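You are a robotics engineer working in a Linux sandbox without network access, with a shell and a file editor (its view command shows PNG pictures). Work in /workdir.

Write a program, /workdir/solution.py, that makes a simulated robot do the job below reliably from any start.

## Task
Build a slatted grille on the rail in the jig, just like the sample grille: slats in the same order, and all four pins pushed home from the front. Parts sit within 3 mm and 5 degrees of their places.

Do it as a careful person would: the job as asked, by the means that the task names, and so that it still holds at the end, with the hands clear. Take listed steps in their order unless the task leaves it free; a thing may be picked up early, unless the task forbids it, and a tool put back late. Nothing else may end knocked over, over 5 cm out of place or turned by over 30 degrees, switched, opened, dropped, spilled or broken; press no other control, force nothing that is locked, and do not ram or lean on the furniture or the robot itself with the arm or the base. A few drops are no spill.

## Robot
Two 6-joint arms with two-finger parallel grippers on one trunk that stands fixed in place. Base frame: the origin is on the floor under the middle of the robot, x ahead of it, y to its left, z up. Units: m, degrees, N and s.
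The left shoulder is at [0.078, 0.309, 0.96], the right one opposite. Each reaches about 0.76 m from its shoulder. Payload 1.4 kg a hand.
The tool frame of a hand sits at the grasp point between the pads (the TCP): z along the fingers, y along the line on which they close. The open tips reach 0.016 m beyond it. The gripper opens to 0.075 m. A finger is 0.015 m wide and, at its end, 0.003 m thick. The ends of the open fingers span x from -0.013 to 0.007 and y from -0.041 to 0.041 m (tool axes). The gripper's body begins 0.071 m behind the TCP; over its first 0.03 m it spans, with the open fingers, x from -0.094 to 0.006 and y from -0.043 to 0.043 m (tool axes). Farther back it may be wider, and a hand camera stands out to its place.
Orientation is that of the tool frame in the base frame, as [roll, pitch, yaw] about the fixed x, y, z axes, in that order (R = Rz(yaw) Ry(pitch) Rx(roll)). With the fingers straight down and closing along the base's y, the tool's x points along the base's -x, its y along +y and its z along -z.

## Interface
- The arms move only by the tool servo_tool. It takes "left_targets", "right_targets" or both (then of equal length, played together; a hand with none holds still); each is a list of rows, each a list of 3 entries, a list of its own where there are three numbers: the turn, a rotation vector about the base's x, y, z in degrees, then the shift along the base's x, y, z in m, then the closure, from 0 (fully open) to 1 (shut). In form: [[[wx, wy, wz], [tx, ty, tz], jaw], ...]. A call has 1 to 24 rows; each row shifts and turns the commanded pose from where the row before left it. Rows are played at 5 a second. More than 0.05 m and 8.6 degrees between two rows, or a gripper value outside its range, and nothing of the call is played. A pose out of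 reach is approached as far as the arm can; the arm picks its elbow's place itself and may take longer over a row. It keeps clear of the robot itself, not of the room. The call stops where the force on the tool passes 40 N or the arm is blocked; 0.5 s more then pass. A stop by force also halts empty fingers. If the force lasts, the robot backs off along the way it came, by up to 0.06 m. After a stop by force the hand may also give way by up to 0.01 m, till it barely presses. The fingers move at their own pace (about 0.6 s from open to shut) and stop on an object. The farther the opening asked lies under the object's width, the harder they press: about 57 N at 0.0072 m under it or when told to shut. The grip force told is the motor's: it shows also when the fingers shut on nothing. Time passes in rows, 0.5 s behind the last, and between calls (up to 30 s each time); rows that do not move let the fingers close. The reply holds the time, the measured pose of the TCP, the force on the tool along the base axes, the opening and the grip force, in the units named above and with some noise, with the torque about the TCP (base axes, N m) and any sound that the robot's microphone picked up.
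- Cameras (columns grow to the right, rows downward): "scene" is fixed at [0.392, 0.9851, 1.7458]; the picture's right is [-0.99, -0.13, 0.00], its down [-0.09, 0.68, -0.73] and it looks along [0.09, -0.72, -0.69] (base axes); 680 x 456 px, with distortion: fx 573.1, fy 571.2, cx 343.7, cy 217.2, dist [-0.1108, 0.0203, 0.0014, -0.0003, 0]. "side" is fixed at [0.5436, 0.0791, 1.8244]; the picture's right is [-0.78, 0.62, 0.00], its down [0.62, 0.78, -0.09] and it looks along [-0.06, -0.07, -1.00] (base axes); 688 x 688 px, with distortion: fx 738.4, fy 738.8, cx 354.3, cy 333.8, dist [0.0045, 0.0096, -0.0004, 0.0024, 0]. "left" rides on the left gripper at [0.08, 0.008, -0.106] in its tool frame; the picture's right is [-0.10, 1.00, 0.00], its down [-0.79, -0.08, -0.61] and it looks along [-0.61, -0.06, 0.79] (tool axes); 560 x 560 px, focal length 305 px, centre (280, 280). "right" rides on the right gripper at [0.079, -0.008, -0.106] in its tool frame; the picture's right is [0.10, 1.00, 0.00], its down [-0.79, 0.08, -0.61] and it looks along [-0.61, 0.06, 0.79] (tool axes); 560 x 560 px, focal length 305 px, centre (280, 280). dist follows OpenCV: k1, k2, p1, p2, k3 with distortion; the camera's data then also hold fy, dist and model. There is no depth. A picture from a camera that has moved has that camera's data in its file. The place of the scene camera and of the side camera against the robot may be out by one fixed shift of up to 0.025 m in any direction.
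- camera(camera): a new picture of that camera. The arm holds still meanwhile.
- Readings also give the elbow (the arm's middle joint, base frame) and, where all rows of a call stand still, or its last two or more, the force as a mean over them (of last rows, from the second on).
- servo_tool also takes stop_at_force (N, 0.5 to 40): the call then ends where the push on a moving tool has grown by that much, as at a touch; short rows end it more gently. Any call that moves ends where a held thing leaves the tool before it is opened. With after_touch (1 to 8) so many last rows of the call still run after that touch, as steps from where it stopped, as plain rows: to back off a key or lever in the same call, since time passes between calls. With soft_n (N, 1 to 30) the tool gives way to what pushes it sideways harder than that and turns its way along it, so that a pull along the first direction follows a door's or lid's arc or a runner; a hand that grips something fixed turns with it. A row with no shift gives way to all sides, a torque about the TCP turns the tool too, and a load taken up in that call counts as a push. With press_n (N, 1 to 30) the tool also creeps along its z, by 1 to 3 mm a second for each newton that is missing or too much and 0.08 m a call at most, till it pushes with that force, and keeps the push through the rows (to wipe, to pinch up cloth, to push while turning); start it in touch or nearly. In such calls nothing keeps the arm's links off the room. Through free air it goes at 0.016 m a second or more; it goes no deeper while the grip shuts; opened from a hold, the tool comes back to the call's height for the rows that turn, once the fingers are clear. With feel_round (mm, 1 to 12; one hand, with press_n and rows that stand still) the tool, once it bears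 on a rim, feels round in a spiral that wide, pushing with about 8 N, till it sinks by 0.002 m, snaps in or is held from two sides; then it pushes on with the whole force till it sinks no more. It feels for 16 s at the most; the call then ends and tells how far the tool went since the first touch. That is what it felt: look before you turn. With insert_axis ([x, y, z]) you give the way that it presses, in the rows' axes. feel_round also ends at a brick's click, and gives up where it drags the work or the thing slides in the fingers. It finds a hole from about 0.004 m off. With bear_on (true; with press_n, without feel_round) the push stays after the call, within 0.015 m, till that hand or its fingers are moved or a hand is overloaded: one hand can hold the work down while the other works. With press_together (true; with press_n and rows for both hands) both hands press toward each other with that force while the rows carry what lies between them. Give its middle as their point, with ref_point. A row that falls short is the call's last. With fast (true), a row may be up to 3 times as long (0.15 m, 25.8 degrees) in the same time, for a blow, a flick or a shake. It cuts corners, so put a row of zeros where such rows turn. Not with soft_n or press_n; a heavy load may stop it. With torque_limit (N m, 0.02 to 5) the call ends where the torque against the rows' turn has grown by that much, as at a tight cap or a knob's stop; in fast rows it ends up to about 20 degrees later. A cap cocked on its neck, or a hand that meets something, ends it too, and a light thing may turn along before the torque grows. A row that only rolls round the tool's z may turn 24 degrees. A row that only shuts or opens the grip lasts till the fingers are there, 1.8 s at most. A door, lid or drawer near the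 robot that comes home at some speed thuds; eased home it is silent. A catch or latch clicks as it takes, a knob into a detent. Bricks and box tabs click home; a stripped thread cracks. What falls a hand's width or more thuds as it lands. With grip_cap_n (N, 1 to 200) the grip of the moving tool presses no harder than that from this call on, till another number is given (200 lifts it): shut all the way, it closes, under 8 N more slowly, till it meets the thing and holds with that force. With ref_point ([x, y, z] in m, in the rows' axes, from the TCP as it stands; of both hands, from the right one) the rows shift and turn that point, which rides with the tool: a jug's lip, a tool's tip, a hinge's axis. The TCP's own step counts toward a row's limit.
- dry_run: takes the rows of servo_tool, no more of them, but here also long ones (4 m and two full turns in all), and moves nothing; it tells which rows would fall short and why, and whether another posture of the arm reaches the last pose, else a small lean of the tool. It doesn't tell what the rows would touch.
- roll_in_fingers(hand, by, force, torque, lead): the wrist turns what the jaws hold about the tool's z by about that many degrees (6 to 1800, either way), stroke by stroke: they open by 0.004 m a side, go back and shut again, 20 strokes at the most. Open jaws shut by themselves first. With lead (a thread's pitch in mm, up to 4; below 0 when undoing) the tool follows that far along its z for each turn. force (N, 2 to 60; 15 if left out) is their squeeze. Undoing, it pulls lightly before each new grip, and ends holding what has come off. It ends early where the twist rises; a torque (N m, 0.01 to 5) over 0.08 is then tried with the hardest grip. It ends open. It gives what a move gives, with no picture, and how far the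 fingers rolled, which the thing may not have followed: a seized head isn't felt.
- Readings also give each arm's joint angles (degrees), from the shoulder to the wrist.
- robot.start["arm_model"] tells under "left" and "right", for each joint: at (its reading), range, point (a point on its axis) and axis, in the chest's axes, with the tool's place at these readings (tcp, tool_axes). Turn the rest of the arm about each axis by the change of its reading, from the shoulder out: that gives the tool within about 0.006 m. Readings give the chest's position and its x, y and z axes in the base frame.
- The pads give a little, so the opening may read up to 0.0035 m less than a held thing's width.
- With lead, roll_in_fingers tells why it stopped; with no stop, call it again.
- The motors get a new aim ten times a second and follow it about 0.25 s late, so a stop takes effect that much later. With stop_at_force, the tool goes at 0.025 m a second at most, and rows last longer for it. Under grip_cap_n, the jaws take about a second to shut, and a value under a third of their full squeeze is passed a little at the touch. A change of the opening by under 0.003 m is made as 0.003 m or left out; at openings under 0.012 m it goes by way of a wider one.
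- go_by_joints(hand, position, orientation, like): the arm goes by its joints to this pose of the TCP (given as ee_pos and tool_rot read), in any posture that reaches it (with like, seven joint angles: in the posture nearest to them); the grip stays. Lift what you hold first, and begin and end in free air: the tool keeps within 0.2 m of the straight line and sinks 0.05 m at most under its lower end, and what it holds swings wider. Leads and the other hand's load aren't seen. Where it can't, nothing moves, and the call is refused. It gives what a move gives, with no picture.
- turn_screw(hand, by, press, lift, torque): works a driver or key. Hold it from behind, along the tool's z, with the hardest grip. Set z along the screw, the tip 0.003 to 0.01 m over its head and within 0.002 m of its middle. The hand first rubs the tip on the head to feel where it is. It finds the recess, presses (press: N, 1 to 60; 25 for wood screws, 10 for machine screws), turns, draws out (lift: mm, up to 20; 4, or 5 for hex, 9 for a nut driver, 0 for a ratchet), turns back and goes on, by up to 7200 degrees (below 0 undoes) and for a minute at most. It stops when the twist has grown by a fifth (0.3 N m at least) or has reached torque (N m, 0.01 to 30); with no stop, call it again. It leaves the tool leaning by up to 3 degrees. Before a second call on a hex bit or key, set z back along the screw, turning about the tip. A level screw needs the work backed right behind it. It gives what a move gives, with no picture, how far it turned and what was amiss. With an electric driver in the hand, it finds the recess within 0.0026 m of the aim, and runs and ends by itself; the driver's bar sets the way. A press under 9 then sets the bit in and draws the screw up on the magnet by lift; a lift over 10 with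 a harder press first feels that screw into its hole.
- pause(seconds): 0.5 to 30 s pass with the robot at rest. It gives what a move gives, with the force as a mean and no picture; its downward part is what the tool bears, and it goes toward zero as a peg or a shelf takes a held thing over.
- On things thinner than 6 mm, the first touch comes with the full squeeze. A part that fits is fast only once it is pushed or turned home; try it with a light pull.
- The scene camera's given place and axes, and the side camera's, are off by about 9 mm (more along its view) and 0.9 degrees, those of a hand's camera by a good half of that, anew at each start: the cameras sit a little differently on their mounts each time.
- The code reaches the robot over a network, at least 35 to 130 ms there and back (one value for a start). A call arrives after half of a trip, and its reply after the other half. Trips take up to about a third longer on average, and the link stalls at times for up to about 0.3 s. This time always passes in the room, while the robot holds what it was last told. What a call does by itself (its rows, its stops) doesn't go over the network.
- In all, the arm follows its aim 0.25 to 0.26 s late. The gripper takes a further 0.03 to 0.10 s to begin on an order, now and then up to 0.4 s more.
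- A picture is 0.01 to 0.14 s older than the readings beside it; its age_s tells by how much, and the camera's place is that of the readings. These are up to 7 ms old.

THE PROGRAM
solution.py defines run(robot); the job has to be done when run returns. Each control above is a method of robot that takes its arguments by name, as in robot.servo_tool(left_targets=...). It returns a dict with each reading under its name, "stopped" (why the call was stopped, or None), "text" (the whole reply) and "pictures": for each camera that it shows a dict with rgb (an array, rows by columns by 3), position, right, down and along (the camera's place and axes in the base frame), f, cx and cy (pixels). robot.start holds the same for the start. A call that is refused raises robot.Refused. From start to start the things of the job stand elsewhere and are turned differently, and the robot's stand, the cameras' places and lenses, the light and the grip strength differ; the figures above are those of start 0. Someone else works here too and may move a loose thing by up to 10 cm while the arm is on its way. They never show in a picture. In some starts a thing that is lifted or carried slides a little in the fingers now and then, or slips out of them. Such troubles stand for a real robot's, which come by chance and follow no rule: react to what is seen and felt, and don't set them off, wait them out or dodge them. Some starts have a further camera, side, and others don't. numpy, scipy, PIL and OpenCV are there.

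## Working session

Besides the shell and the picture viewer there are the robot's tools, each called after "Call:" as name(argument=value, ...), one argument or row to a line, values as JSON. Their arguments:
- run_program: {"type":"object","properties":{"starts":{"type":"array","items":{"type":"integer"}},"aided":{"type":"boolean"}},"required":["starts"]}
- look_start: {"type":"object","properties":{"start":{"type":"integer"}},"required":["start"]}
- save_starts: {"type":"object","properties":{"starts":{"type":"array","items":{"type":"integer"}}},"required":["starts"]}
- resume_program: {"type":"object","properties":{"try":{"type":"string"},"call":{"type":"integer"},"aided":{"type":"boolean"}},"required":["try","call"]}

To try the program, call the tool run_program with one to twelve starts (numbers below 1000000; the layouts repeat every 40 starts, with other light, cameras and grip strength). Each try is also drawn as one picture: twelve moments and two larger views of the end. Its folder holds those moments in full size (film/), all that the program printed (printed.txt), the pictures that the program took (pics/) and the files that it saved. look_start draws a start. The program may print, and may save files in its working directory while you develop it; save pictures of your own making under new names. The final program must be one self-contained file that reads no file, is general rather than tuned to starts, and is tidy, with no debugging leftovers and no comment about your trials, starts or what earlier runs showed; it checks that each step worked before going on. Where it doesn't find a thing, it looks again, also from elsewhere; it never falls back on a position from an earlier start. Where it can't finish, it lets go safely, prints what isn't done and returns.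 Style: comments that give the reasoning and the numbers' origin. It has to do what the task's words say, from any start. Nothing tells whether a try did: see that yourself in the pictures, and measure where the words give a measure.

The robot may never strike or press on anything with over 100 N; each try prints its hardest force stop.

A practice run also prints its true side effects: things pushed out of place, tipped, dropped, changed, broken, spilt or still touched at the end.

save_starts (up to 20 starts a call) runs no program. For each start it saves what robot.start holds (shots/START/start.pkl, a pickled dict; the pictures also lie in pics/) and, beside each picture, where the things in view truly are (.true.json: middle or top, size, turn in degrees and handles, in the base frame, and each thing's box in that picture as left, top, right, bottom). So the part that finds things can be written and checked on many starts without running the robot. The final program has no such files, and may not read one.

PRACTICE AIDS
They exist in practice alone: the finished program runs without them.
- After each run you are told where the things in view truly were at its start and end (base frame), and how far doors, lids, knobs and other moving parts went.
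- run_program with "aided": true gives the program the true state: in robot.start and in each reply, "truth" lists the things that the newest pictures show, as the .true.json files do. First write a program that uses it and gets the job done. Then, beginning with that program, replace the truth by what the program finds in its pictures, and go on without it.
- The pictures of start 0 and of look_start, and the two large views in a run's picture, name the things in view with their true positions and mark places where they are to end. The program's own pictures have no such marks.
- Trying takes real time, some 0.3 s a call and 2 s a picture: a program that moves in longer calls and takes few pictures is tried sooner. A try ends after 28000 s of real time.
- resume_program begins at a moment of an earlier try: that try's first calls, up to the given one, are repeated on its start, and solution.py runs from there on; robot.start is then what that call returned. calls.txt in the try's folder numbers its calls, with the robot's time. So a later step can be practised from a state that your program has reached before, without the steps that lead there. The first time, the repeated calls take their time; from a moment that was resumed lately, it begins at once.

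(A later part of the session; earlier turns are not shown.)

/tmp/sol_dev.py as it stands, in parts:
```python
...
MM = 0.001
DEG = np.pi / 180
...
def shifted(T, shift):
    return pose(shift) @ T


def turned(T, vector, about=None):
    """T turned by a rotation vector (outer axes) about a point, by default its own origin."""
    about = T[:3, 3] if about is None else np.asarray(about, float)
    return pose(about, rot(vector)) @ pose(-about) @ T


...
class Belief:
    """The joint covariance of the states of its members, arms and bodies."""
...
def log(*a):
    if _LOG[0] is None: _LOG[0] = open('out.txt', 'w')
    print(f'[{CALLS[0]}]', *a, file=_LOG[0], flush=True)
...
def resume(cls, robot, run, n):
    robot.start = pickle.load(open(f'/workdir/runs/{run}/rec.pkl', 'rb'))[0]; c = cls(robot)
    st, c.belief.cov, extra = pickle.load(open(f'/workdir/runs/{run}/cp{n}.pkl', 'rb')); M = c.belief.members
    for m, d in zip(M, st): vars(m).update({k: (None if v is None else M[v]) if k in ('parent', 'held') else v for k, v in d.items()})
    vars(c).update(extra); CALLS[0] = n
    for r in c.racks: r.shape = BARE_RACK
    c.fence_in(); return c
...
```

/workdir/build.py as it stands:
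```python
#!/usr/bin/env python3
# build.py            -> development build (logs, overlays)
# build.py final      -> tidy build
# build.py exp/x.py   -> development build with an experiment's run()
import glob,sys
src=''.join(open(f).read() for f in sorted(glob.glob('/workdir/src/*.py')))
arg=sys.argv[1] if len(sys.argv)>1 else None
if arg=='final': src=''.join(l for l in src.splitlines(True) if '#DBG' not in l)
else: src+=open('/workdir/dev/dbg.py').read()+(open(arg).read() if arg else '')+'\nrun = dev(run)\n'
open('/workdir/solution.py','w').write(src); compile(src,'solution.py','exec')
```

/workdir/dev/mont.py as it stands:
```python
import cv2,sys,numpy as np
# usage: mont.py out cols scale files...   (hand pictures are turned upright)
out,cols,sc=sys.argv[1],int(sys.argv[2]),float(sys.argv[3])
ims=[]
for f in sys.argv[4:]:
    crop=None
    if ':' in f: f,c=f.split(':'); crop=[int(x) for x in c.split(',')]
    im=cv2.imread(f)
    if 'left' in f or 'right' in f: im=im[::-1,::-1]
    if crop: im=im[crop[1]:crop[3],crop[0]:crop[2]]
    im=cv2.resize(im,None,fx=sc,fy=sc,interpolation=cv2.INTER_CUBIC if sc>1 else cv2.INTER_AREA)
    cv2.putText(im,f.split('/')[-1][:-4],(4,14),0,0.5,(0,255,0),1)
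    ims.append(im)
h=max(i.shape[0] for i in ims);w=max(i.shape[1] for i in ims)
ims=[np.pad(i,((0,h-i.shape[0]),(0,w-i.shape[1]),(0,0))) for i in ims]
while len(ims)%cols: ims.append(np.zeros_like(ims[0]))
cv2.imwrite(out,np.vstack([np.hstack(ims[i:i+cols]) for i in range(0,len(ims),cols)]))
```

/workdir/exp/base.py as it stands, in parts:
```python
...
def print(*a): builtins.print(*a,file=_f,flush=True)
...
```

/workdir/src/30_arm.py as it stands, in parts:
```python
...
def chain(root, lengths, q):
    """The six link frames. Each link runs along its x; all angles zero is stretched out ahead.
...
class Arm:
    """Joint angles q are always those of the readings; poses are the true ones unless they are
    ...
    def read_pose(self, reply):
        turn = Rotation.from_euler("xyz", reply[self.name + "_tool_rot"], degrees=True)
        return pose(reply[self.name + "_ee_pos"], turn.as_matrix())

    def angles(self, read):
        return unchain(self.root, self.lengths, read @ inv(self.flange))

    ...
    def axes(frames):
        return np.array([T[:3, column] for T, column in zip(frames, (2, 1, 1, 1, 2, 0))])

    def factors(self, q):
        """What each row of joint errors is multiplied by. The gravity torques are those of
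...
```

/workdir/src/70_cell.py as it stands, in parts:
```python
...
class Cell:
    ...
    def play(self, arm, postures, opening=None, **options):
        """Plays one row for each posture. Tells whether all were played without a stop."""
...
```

```bash
cd /workdir; sed -n '/CHECKPOINT/,$p' runs/018_start17/out.txt | grep -vE "pic |^right|^chest" | cut -c1-420
```

```text
[98] CHECKPOINT over
[99]  mv l 2 t=195 err [-0.5  2.5 -1.8] J [ 19 -47  74  55 -45 -16] F [-0.5, 1.6, 0.5] w 25.5 56.0  
[100]  mv l 11 t=198 err [ 0.3  1.6 -1. ] J [ 11 -18   5  81  12 -12] F [-0.9, 1.5, 1.3] w 25.5 56.4  
[101] OFF (3, 0) [[ 0.1  0.7 15.2]]
[102]  mv l 24 t=204 err [-2.6  2.7 -5.6] J [-10  -1  87  16  16  23] F [-2.4, 2.3, -1.3] w 25.5 55.4  
[102]   SP 5 [[ 4.   2.6 10.3]]
[103]   IN [[1.4 0.7 9.7]]
[104]  mv l 7 t=207 err [ 0.5  1.2 -6. ] J [ 15  45  12  39 -15  -3] F [3.4, -5.7, -4.7] w 25.5 55.9  
[105]  mv l 3 t=208 err [ 0.7  0.1 -5.1] J [  6  54 -35  82  10  -8] F [1.4, -1.2, -0.8] w 25.5 56.3  
[106]  mv l 11 t=211 err [-1.   1.7  5.2] J [ -9 -64  37 -60  46  36] F [-1.9, 1.8, 2.8] w 25.5 56.2  
[107] OFF (-4, 0) [[-5.3  0.4 21.3]]
[108]  mv l 24 t=217 err [-1.2  3.3  4.5] J [-18 -32  10 -88 135 124] F [-2.1, 2.6, 1.3] w 25.5 56.2  
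[108]   SP 5 [[ 0.5  0.9 21.1]]
[109]  mv l 24 t=222 err [-3.   5.6 -3.9] J [-14 -20  97  -7 110  64] F [-1.6, 0.7, -1.3] w 25.5 55.4  
[109]   SP 8 [[-1.9  2.6 12.3]]
[110]   IN [[-0.5  3.8 12.7]]
[111]  mv l 7 t=225 err [-1.2  1.6 -7.6] J [-9 64 29  1 43  7] F [-0.5, 1.5, -1.6] w 25.5 55.3  
[112]  mv l 2 t=226 err [-2.6 -0.2 -6.4] J [-27  32  26  67  16  11] F [0.9, -1.8, -2.3] w 25.5 56.1  
[113]  mv l 11 t=229 err [-2.3  0.5 -0.1] J [-20 -31  47   3  19  -8] F [0.1, -0.4, 0.6] w 25.5 56.2  
[114] OFF (0, 3) [[-1.5  3.7 16.4]]
[115]  mv l 24 t=235 err [-2.5  1.9 -3.6] J [-12 -14  81   1   1  39] F [-1.0, 1.4, -0.9] w 25.5 55.5  
[115]   SP 5 [[-0.2  3.2 12.2]]
[116]   IN [[-1.   2.1 12.4]]
[117]  mv l 7 t=238 err [-2.6 -0.1 -6.7] J [-27  51  45 -22   8  45] F [-2.7, 6.0, 1.8] w 25.5 55.9  
[118]  mv l 2 t=239 err [-0.   1.1 -7.2] J [ 4 67  4 32  7 21] F [3.3, -7.2, -4.1] w 25.5 55.5  
[119]  mv l 11 t=242 err [-0.6  0.2  4.9] J [ -13  -27    8 -106   47   23] F [0.0, 1.1, 1.6] w 25.5 56.0  
[120] OFF (-4, 3) [[-2.   2.3 21.5]]
[121]  mv l 24 t=249 err [-1.5  1.4 -3.5] J [-7  8 49 -4  5 24] F [-1.2, 2.7, -2.9] w 25.5 55.9  
[121]   SP 5 [[-3.3  1.6 12.3]]
[122]   IN [[-2.5  1.3 13.6]]
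[123]  mv l 6 t=251 err [-1.2  0.7 -7.9] J [ -5  54  39  21 -10  -6] F [1.0, -1.6, -1.8] w 25.5 56.1  
[124]  mv l 2 t=252 err [-2.6  0.1 -6.9] J [-28  40  21  66  38  -4] F [-0.8, -0.5, -0.6] w 25.5 55.7  
[125]  mv l 11 t=255 err [-1.6 -0.3  6.4] J [-24 -56  20 -87  46  18] F [-2.1, 3.9, 2.6] w 25.5 55.8  
[126] OFF (4, 3) [[ 3.4 -0.1 22.7]]
[127]  mv l 24 t=262 err [ 0.3  4.2 -1. ] J [ 22  -5  65 -87  30  28] F [-0.9, 2.1, 0.2] w 25.5 56.1  
[127]   SP 5 [[ 8.5  4.4 15.1]]
[128]   IN [[ 9.5  4.6 16.1]]
[129]  mv l 7 t=264 err [-0.6  0.9 -8. ] J [  5  66  48 -31 -35  16] F [0.2, -1.6, -1.9] w 25.5 55.6  
[130]  mv l 2 t=265 err [-1.7  1.8 -5.6] J [ -3  15  72  -3 -11  18] F [-4.9, 5.4, 1.1] w 25.5 56.0  
[131]  mv l 7 t=268 err [-1.5  0.9  1.2] J [-10 -52  34  50  16  -4] F [-3.8, 6.6, 0.6] w 25.5 55.9  
[132] OFF (3, 0) [[ 1.8  1.  23.6]]
[133]  mv l 1 t=279 err [  7.1   3.4 -17.6] J [  35  529 -210 -659  272   90] F [-0.6, -0.5, 0.1] w 25.5 56.0 stopped in row 1 (left hand): it sank and bears again, or is held from two sides; the commanded pose is now the measured one ['the left tool went since the first touch: [0.007, 0.001, -0.0183]', 'stopped in row 1 (left hand): it sank and bears again, or is held from two sides; the commanded pose is now the me
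[133] time_s: 278.6
left_ee_pos: [0.4865, -0.066, 0.9258]
left_tool_rot: [-65.4, 83.6, -60.6]
left_wrist_force: [-0.6, -0.5, 0.1]
left_mean force: [-3.16, 3.85, 6.66]
left_moment: [0.0, -0.06, 0.08]
left_gripper_width: 0.0255
left_grasp_force: 56.0
left_joint angles: [55.5, 46.7, 0.0, 104.5, -66.6, 150.4, 1.1]
left_elbow: [0.1799, 0.125, 1.1409]
left joints allow a turn about the tool's z of: [120.0, -110.0]
the left tool went since the first touch: [0.007, 0.001, -0.0183]
stopped in row 1 (left hand): it sank and bears again, or is held from two sides; the commanded pose is now the measured one
[134]   FR [[14.9 -0.1  5.5]]
[135]  mv l 1 t=280 err [-0.2  0.2 -1.2] J [ 0 -3  3 47  0 -8] F [0.4, -0.2, -0.5] w 25.5 55.9  
[136]  mv l 11 t=283 err [ 3.   2.1 -9.9] J [ 53  88  11  43 -69 -61] F [1.0, -1.2, -1.7] w 25.5 55.8  
[137]  mv l 2 t=284 err [ 0.9 -1.5 -7.9] J [ 14  70 -25 112 -68 -61] F [1.2, -1.7, -1.0] w 25.5 55.7  
[138]  mv l 7 t=286 err [-1.4 -0.8 -4.7] J [ -2  -5  43  89 -72 -65] F [-1.3, 0.8, 0.9] w 25.5 55.8  
[139] OFF (-4, 3) [[-7.   3.1 17. ]]
[140]  mv l 1 t=298 err [ -1.9  -2.7 -20.8] J [  -72   665   -57 -1267   117   483] F [0.5, -1.0, -0.5] w 25.5 56.1 stopped in row 1 (left hand): it sank and bears again, or is held from two sides; the commanded pose is now the measured one ['the left tool went since the first touch: [0.0019, -0.0012, -0.0109]', 'stopped in row 1 (left hand): it sank and bears again, or is held from two sides; the commanded pose is n
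[140] time_s: 297.5
left_ee_pos: [0.4705, -0.0692, 0.9227]
left_tool_rot: [-46.6, 83.7, -44.3]
left_wrist_force: [0.5, -1.0, -0.5]
left_mean force: [-2.13, 4.53, 7.28]
left_moment: [-0.05, -0.14, 0.04]
left_gripper_width: 0.0255
left_grasp_force: 56.1
left_joint angles: [57.1, 47.1, 0.0, 108.0, -73.5, 149.3, -2.7]
left_elbow: [0.176, 0.1211, 1.1401]
left joints allow a turn about the tool's z of: [110.0, -120.0]
the left tool went since the first touch: [0.0019, -0.0012, -0.0109]
stopped in row 1 (left hand): it sank and bears again, or is held from two sides; the commanded pose is now the measured one
[141]   FR [[2.  0.5 1.5]]
[142]  mv l 1 t=299 err [ 0.  -0.2 -0.3] J [  1  -4   2  19 -10  -9] F [-0.3, 0.3, -0.1] w 25.5 56.2  
[143]  mv l 12 t=302 err [-1.4  0.  -9.8] J [ -3  50  38 102 -43 -50] F [1.0, -2.5, -1.4] w 25.5 56.4  
[143] real 169 cpu 14
```

```bash
cd /workdir; grep "pic " runs/018_start17/out.txt | tail -16 | cut -c1-140; cd runs/018_start17; python3 ../../dev/mont.py ../../dev/a.png 2 0.6 o0110.jpg o0128.jpg o0134.jpg o0141.jpg
```

```text
[97]  pic l cam [-0.7 -0.2 -0.3  0.  -0.2 -0.1] F:0.96 F:1.00 ji:0.89 sagr:1.00 st:0.98
[98]  pic r cam [-0.5 -0.4 -0.3  0.  -0.2  0.1] F:1.00 F:0.98 ji:0.93 sagr:0.85 pibl:0.69 st:0.97 st:0.95 tora:1.00 pi:0.97 pi:0.90
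[101]  pic r cam [-0.2 -0.2 -0.   0.  -0.   0. ] F:1.00 F:0.98 ji:0.92 sagr:0.76 pibl:0.62 st:0.97 st:0.96 tora:1.00 pi:0.93 pi:0.91
[103]  pic r cam [-0.1 -0.  -0.2 -0.  -0.   0. ] F:1.00 F:0.99 ji:0.88 sagr:0.70 pibl:0.70 st:0.92 st:0.93 tora:1.00 pi:0.92 pi:0.89
[107]  pic r cam [-0.  -0.2  0.1  0.  -0.   0. ] F:0.97 F:1.00 ji:0.89 sagr:0.85 pibl:0.69 st:0.96 st:0.85 tora:0.99 pi:0.90 pi:0.84
[110]  pic r cam [-0.  -0.1 -0.2  0.  -0.1  0. ] F:0.99 F:1.00 ji:0.88 sagr:0.79 pibl:0.61 st:0.90 st:0.43 tora:1.00 pi:0.94 pi:0.89
[114]  pic r cam [-0.1 -0.1  0.1  0.  -0.  -0. ] F:0.97 F:1.00 ji:0.93 sagr:0.79 pibl:0.67 st:0.97 st:0.43 tora:1.00 pi:0.91 pi:0.90
[116]  pic r cam [ 0.1 -0.1 -0.1  0.  -0.   0. ] F:0.97 F:1.00 ji:0.90 sagr:0.76 pibl:0.68 st:0.99 st:0.47 tora:0.99 pi:0.91 pi:0.83
[120]  pic r cam [ 0.  -0.1  0.1  0.  -0.   0. ] F:0.98 F:1.00 ji:0.93 sagr:0.81 pibl:0.63 st:0.88 st:0.52 tora:1.00 pi:0.94 pi:0.92
[122]  pic r cam [ 0.1 -0.1 -0.   0.  -0.   0. ] F:1.00 F:1.00 ji:0.87 sagr:0.74 pibl:0.63 st:0.94 st:0.41 tora:1.00 pi:0.96 pi:0.89
[126]  pic r cam [ 0.1 -0.1 -0.  -0.   0.  -0. ] F:1.00 F:1.00 ji:0.91 sagr:0.72 pibl:0.64 st:1.00 st:0.50 tora:1.00 pi:0.91 pi:0.85
[128]  pic r cam [ 0.1 -0.1  0.   0.   0.   0. ] F:1.00 F:1.00 ji:0.92 sagr:0.71 pibl:0.66 st:0.98 st:0.50 tora:1.00 pi:0.94 pi:0.86
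[132]  pic r cam [ 0.2  0.1  0.1 -0.   0.   0. ] F:1.00 F:1.00 ji:0.90 sagr:0.76 pibl:0.65 st:0.98 st:0.49 tora:1.00 pi:0.93 pi:0.86
[134]  pic r cam [ 0.5 -0.2  0.2  0.   0.   0. ] F:1.00 F:1.00 ji:0.89 sagr:0.66 pibl:0.64 st:0.98 st:0.40 tora:1.00 pi:0.90 pi:0.90
[139]  pic r cam [ 0.2 -0.1  0.2 -0.   0.  -0. ] F:1.00 F:0.98 ji:0.94 sagr:0.69 pibl:0.68 st:1.00 st:0.34 tora:1.00 pi:0.91 pi:0.87
[141]  pic r cam [ 0.4 -0.2  0.2  0.   0.   0. ] F:1.00 F:0.98 ji:0.93 sagr:0.70 pibl:0.66 st:0.94 st:0.94 tora:0.99 pi:0.91 pi:0.89
```

View /workdir/dev/a.png

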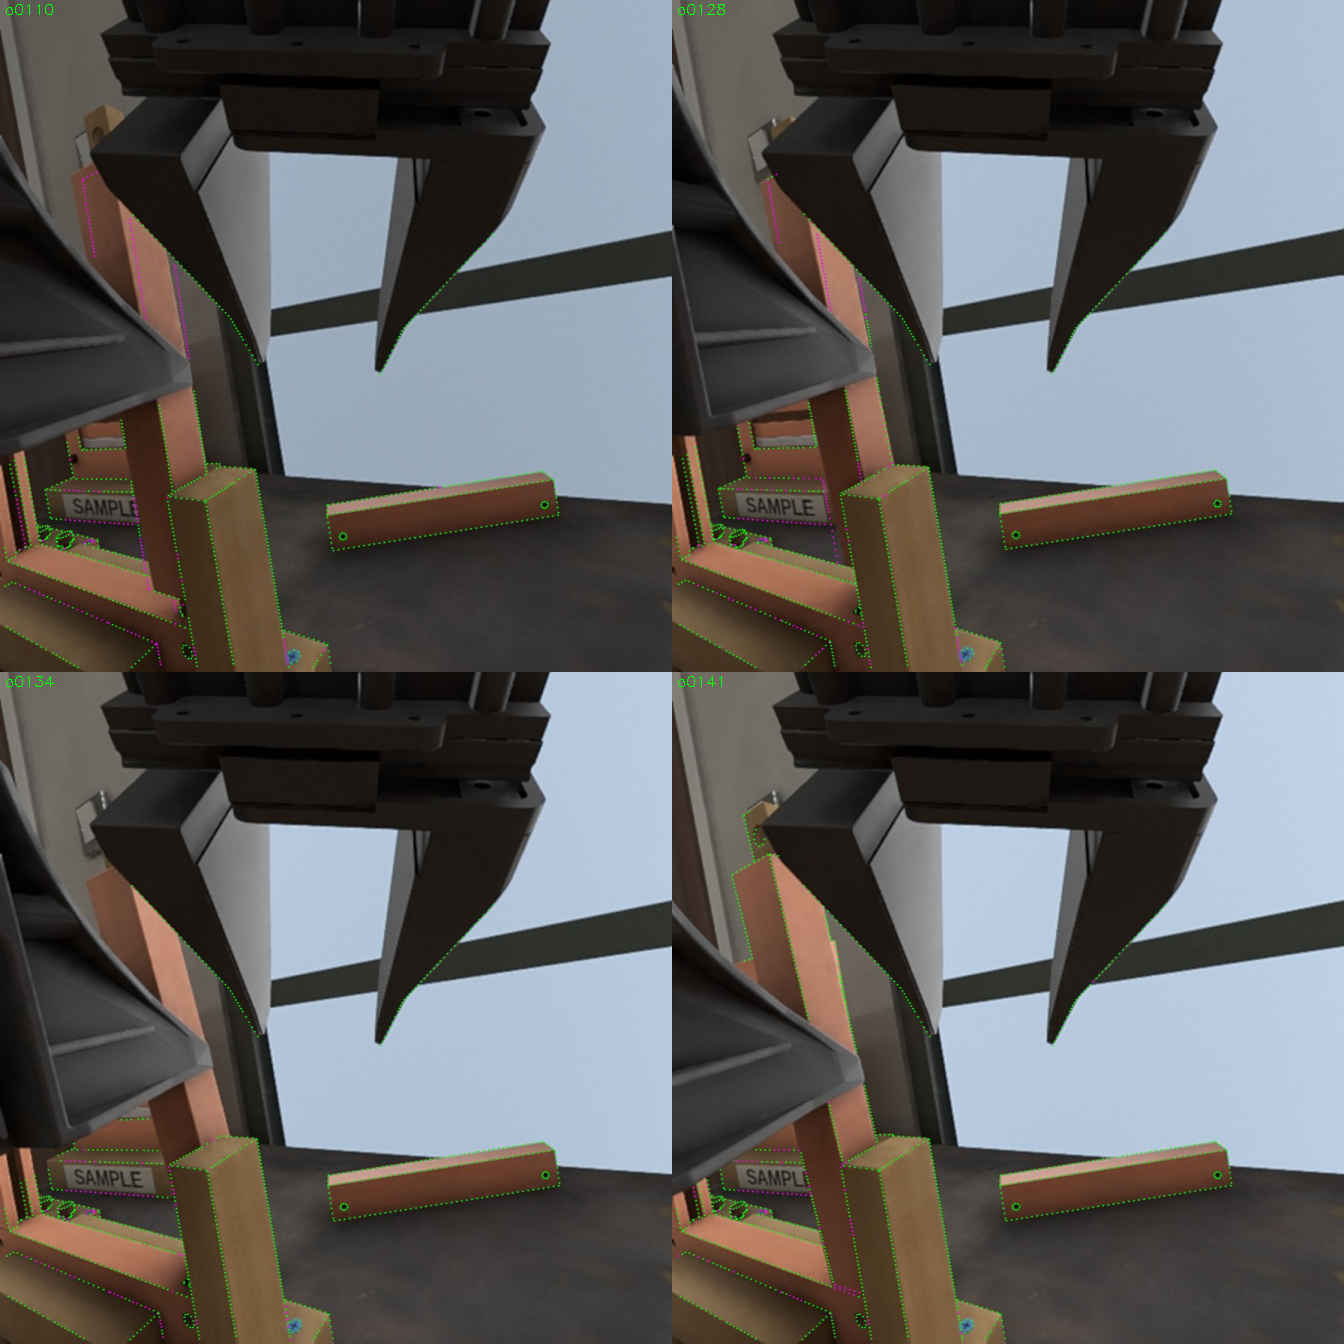

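```bash
cd /workdir; cat > dev/stiff.py <<'EOF'
from lib import *
from S import *
def load(run): return pickle.load(open(f'/workdir/runs/{run}/rec.pkl','rb'))
def chainrec(runs):
    start,rec=load(runs[0])
    for r in runs[1:]: r2=load(r)[1]; rec=[x for x in rec if x[0]<r2[0][0]]+r2
    return start,rec
def data(runs):
    start,rec=chainrec(runs); B=Belief(); arms={n:Arm(n,start,B) for n in('left','right')}; D=[]
    for n,name,k,r in rec:
        if name!='servo_tool': continue
        for s,a in arms.items():
            rows=k.get(s+'_targets')
            if not rows: continue
            for w,t,j in rows: a.command=shifted(turned(a.command,np.array(w)*DEG),t)
            T=a.read_pose(r)
            if r['stopped']: a.command=T; continue
            q=a.angles(T); fr=chain(a.root,a.lengths,q); ax=a.axes(fr)
            F=np.array(r[s+'_wrist_force']); M=np.array(r[s+'_moment'])
            tau=np.array([x@(np.cross(T[:3,3]-f[:3,3],F)+M) for x,f in zip(ax,fr)])
            D.append(np.r_[q-a.angles(a.command),tau,a.factors(q)[1],r[s+'_grasp_force']>10])
    return np.array(D)
if __name__=='__main__':
  for runs in sys.argv[1:]:
    D=data(runs.split(',')); print(runs,len(D))
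    for j in range(6):
        e,t=D[:,j],D[:,6+j]; k,b=np.polyfit(e,t,1); k2=1/np.polyfit(t,e,1)[0]
        print(' J',j+1,'k %.1f / %.1f'%(k,k2),'b %.2f'%b,'res %.2f'%np.std(t-k*e-b),'corr %.2f'%np.corrcoef(e,t)[0,1],'e mean %.2f sd %.2f'%(e.mean()/DEG,e.std()/DEG),'tau sd %.2f'%t.std())
EOF
./py dev/stiff.py 015_start17,016_start17,018_start17 015_start17,016_start17,017_start17; ls runs
```

```text
015_start17,016_start17,018_start17 85
 J 1 k -39.2 / -971.0 b 0.07 res 0.58 corr -0.20 e mean 0.01 sd 0.18 tau sd 0.60
 J 2 k 49.0 / 277.6 b 0.10 res 0.74 corr 0.42 e mean -0.02 sd 0.40 tau sd 0.82
 J 3 k 77.6 / 431.4 b -0.23 res 0.94 corr 0.42 e mean 0.23 sd 0.33 tau sd 1.04
 J 4 k -1.4 / -5415.6 b 0.02 res 0.74 corr -0.02 e mean -0.02 sd 0.49 tau sd 0.74
 J 5 k 9.8 / 431.8 b 0.03 res 0.39 corr 0.15 e mean -0.01 sd 0.35 tau sd 0.40
 J 6 k 4.1 / 123.2 b 0.02 res 0.14 corr 0.18 e mean -0.09 sd 0.36 tau sd 0.14
015_start17,016_start17,017_start17 87
 J 1 k -42.5 / -754.4 b 0.09 res 0.52 corr -0.24 e mean -0.02 sd 0.17 tau sd 0.53
 J 2 k 56.2 / 235.7 b 0.10 res 0.73 corr 0.49 e mean 0.03 sd 0.42 tau sd 0.84
 J 3 k 47.4 / 691.9 b -0.00 res 0.99 corr 0.26 e mean 0.12 sd 0.32 tau sd 1.03
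 J 4 k -0.5 / -10439.0 b 0.07 res 0.74 corr -0.01 e mean 0.18 sd 0.58 tau sd 0.74
 J 5 k 3.0 / 1178.7 b 0.01 res 0.35 corr 0.05 e mean 0.06 sd 0.33 tau sd 0.35
 J 6 k 3.0 / 177.7 b 0.02 res 0.14 corr 0.13 e mean -0.04 sd 0.35 tau sd 0.14
003_start2
004_start2
005_start17
005_start2
005_start25
006_start17
007_start17
008_start2
009_start17
009_start28
009_start5
010_start28
010_start5
011_start2
011_start28
011_start5
012_start2
013_start2
014_start17
014_start2
015_start17
016_start17
017_start17
018_start17
```

```bash
cd /workdir; cat > exp/t6.py <<'EOF'
def run(robot):
    c=resume(Builder, robot, '016_start17', 83); arm=c.arms[0]; arm.opening=0
    for n,name,k,r in pickle.load(open('/workdir/runs/016_start17/rec.pkl','rb'))[1]:
        if 83<n<=113:
            for w,t,j in k.get('left_targets',[]): arm.command=shifted(turned(arm.command,np.array(w)*DEG),t)
    q0=arm.angles(arm.command); T0=arm.command.copy()
    def report(tag):
        r=c.reply; s='left'; a=arm; T=a.read_pose(r); q=a.q; fr=chain(a.root,a.lengths,q)
        F=np.array(r.get(s+'_mean force',r[s+'_wrist_force'])); M=np.array(r[s+'_moment'])
        tau=np.array([x@(np.cross(T[:3,3]-f[:3,3],F)+M) for x,f in zip(a.axes(fr),fr)])
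        log('R',tag,'dp',((T-T0)[:3,3]/MM).round(1),'dq',((q-q0)/DEG).round(1),'F',F.round(1),'M',M,'e',((q-a.angles(a.command))/DEG).round(1),'tau',tau.round(2))
    fr=chain(arm.root,arm.lengths,q0); cur=q0
    for K,f in (([80,80,80,20,20,20],-5),([80,80,80,20,20,20],-10),([80,80,80,20,20,20],-15),([80,80,80,10,10,10],-15),([80,80,80,40,10,10],-15),([80,80,80,40,40,40],-15),([80]*6,0),([80,80,80,20,20,20],3),([80,80,80,20,20,20],5),([80]*6,0)):
        lean=np.array([x@np.cross(T0[:3,3]-t[:3,3],Z*f) for x,t in zip(arm.axes(fr),fr)])/K
        c.play(arm,list(np.linspace(cur,q0+lean,8))+[q0+lean]*4); cur=q0+lean; report((K[3:],f))
EOF
./build.py exp/t6.py
```

```text
(no output)
```

Call:
resume_program(
  try="016_start17",
  call=113,
  aided=true,
)

```text
start 17: the program ran to its end; ended at 247 s after 10 calls; force stops 0; side effects: sd stile l is still touched; picture: runs/019_start17/film.png
truly, at the start (base frame, m): grille stile middle [0.304, 0.042, 0.749], turned -12.0 degrees; grille stile middle [0.415, -0.002, 0.749], turned -1.0 degrees; white slat middle [0.305, -0.25, 0.754], turned -90.0 degrees; beech slat middle [0.305, 0.29, 0.758], turned -90.0 degrees; walnut slat middle [0.457, -0.25, 0.754], turned -90.0 degrees; beech slat middle [0.343, 0.29, 0.758], turned -90.0 degrees; white slat middle [0.343, -0.25, 0.754], turned -90.0 degrees; beech slat middle [0.381, 0.29, 0.758], turned -90.0 degrees; white slat middle [0.381, -0.25, 0.754], turned -90.0 degrees; beech slat middle [0.419, 0.29, 0.758], turned -90.0 degrees; walnut slat middle [0.495, -0.25, 0.754], turned -90.0 degrees; beech slat middle [0.457, 0.29, 0.758], turned -90.0 degrees; white slat middle [0.419, -0.25, 0.754], turned -90.0 degrees; top grille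 rail middle [0.709, -0.12, 0.756], turned -62.0 degrees; walnut pin middle [0.57, 0.358, 0.757], turned -90.0 degrees; walnut pin middle [0.57, 0.313, 0.757], turned -90.0 degrees
truly, at the end (base frame, m): grille stile middle [0.497, -0.066, 0.914], turned 91.0 degrees; grille stile middle [0.495, 0.107, 0.909], turned -90.0 degrees; white slat middle [0.305, -0.25, 0.754], turned -90.0 degrees; beech slat middle [0.305, 0.29, 0.758], turned -90.0 degrees; walnut slat middle [0.457, -0.25, 0.754], turned -90.0 degrees; beech slat middle [0.343, 0.29, 0.758], turned -90.0 degrees; white slat middle [0.343, -0.25, 0.754], turned -90.0 degrees; beech slat middle [0.381, 0.29, 0.758], turned -90.0 degrees; white slat middle [0.381, -0.25, 0.754], turned -90.0 degrees; beech slat middle [0.419, 0.29, 0.758], turned -90.0 degrees; walnut slat middle [0.495, -0.25, 0.754], turned -90.0 degrees; beech slat middle [0.457, 0.29, 0.758], turned -90.0 degrees; white slat middle [0.419, -0.25, 0.754], turned -90.0 degrees; top grille rail middle [0.709, -0.12, 0.756], turned -62.0 degrees; walnut pin middle [0.57, 0.358, 0.757], turned -90.0 degrees; walnut pin middle [0.57, 0.313, 0.757], turned -90.0 degrees
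```

```bash
cd /workdir; grep -v " mv " runs/019_start17/out.txt | cut -c1-300; grep " mv " runs/019_start17/out.txt | cut -c80-400 | sort | uniq | tail -4
```

```text
[84] R ([20, 20, 20], -5) dp [-0.8  3.4 17.8] dq [-0.3 -1.1  0.  -3.   1.9  1.9] F [-3.6  3.8  9.6] M [0.24 0.28 0.01] e [-0.3 -2.9 -1.2 -5.3  1.8  1.8] tau [ 0.28 -4.46 -1.74 -1.06  0.52  0.39]
[85] R ([20, 20, 20], -10) dp [-1.4  1.6 -2.3] dq [-0.2  1.1  0.2 -3.2  1.   0.7] F [ 0.2 -1.   7.6] M [ 0.13 -0.1   0.11] e [-0.2 -2.6 -2.2 -7.9  0.8  0.7] tau [-0.21 -3.91 -2.63 -1.22 -0.15  0.06]
[86] R ([20, 20, 20], -15) dp [-1.7  1.8 -4.8] dq [-0.1  1.   0.8 -3.1  0.1  0.8] F [-0.6  0.2 12.4] M [ 0.19 -0.05  0.06] e [ -0.1  -4.5  -2.8 -10.2  -0.2   0.6] tau [-0.05 -6.24 -3.8  -1.9  -0.04  0.16]
[87] R ([10, 10, 10], -15) dp [-1.4 -1.1 -5.8] dq [-0.2  0.7  0.  -0.2 -0.2  0.5] F [ 0.4  0.1 13.2] M [ 0.02 -0.3  -0.02] e [ -0.2  -4.9  -3.5 -14.4  -0.8   0.3] tau [ 0.17 -6.99 -4.52 -2.33 -0.08 -0.01]
[88] R ([40, 10, 10], -15) dp [-3.5  3.1 -3.8] dq [-0.2  1.4  1.6 -6.1  0.1  1.5] F [-0.5  0.6 11.6] M [0.2  0.01 0.05] e [-0.2 -4.2 -2.  -9.7 -0.5  1.2] tau [ 0.14 -5.77 -3.41 -1.73 -0.02  0.19]
[89] R ([40, 40, 40], -15) dp [-3.4  3.1 -3.9] dq [-0.2  1.4  1.6 -6.1  0.1  1.5] F [-1.2  1.5 11.4] M [0.17 0.   0.03] e [-0.2 -4.2 -2.  -9.7 -0.1  1.4] tau [ 0.22 -5.66 -3.13 -1.7   0.11  0.19]
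[90] R ([80, 80, 80], 0) dp [-0.2  0.6  1.1] dq [-0.1  0.6  0.  -2.2  0.5  0.7] F [-0.1  0.4 -1.4] M [-0.01 -0.1   0.02] e [-0.1  0.6  0.  -2.2  0.5  0.7] tau [0.16 0.69 0.5  0.18 0.1  0.01]
[91] R ([20, 20, 20], 3) dp [0.7 0.2 6.9] dq [ 0.  -0.5 -0.2 -0.6  0.3  0.5] F [-0.2 -0.2 -2.3] M [ 0.06 -0.01  0.02] e [0.  0.6 0.5 0.8 0.3 0.5] tau [-0.12  1.23  0.81  0.42  0.01  0.06]
[92] R ([20, 20, 20], 5) dp [ 1.2  0.3 13.1] dq [-0.  -1.1 -0.4 -0.3  0.6  0.7] F [ 0.2  0.1 -3.2] M [ 0.08  0.03 -0.03] e [-0.   0.8  0.8  2.1  0.7  0.8] tau [0.08 1.72 1.15 0.6  0.02 0.1 ]
[93] R ([80, 80, 80], 0) dp [0.4 0.2 5.6] dq [-0.  -0.5 -0.1 -0.2  0.3  0.2] F [0.5 0.4 0.7] M [ 0.02 -0.08  0.02] e [-0.  -0.5 -0.1 -0.2  0.3  0.2] tau [ 0.38 -0.41 -0.27 -0.15  0.07  0.03]
[93] real 83 cpu 1
 [-1.2, 2.5, 11.4] w 25.2 56.1  
, -1.7] w 25.2 56.1  
0.6, 0.4, 0.2] w 25.2 56.1  
3.6, 1.4, 8.5] w 25.2 56.2  
```

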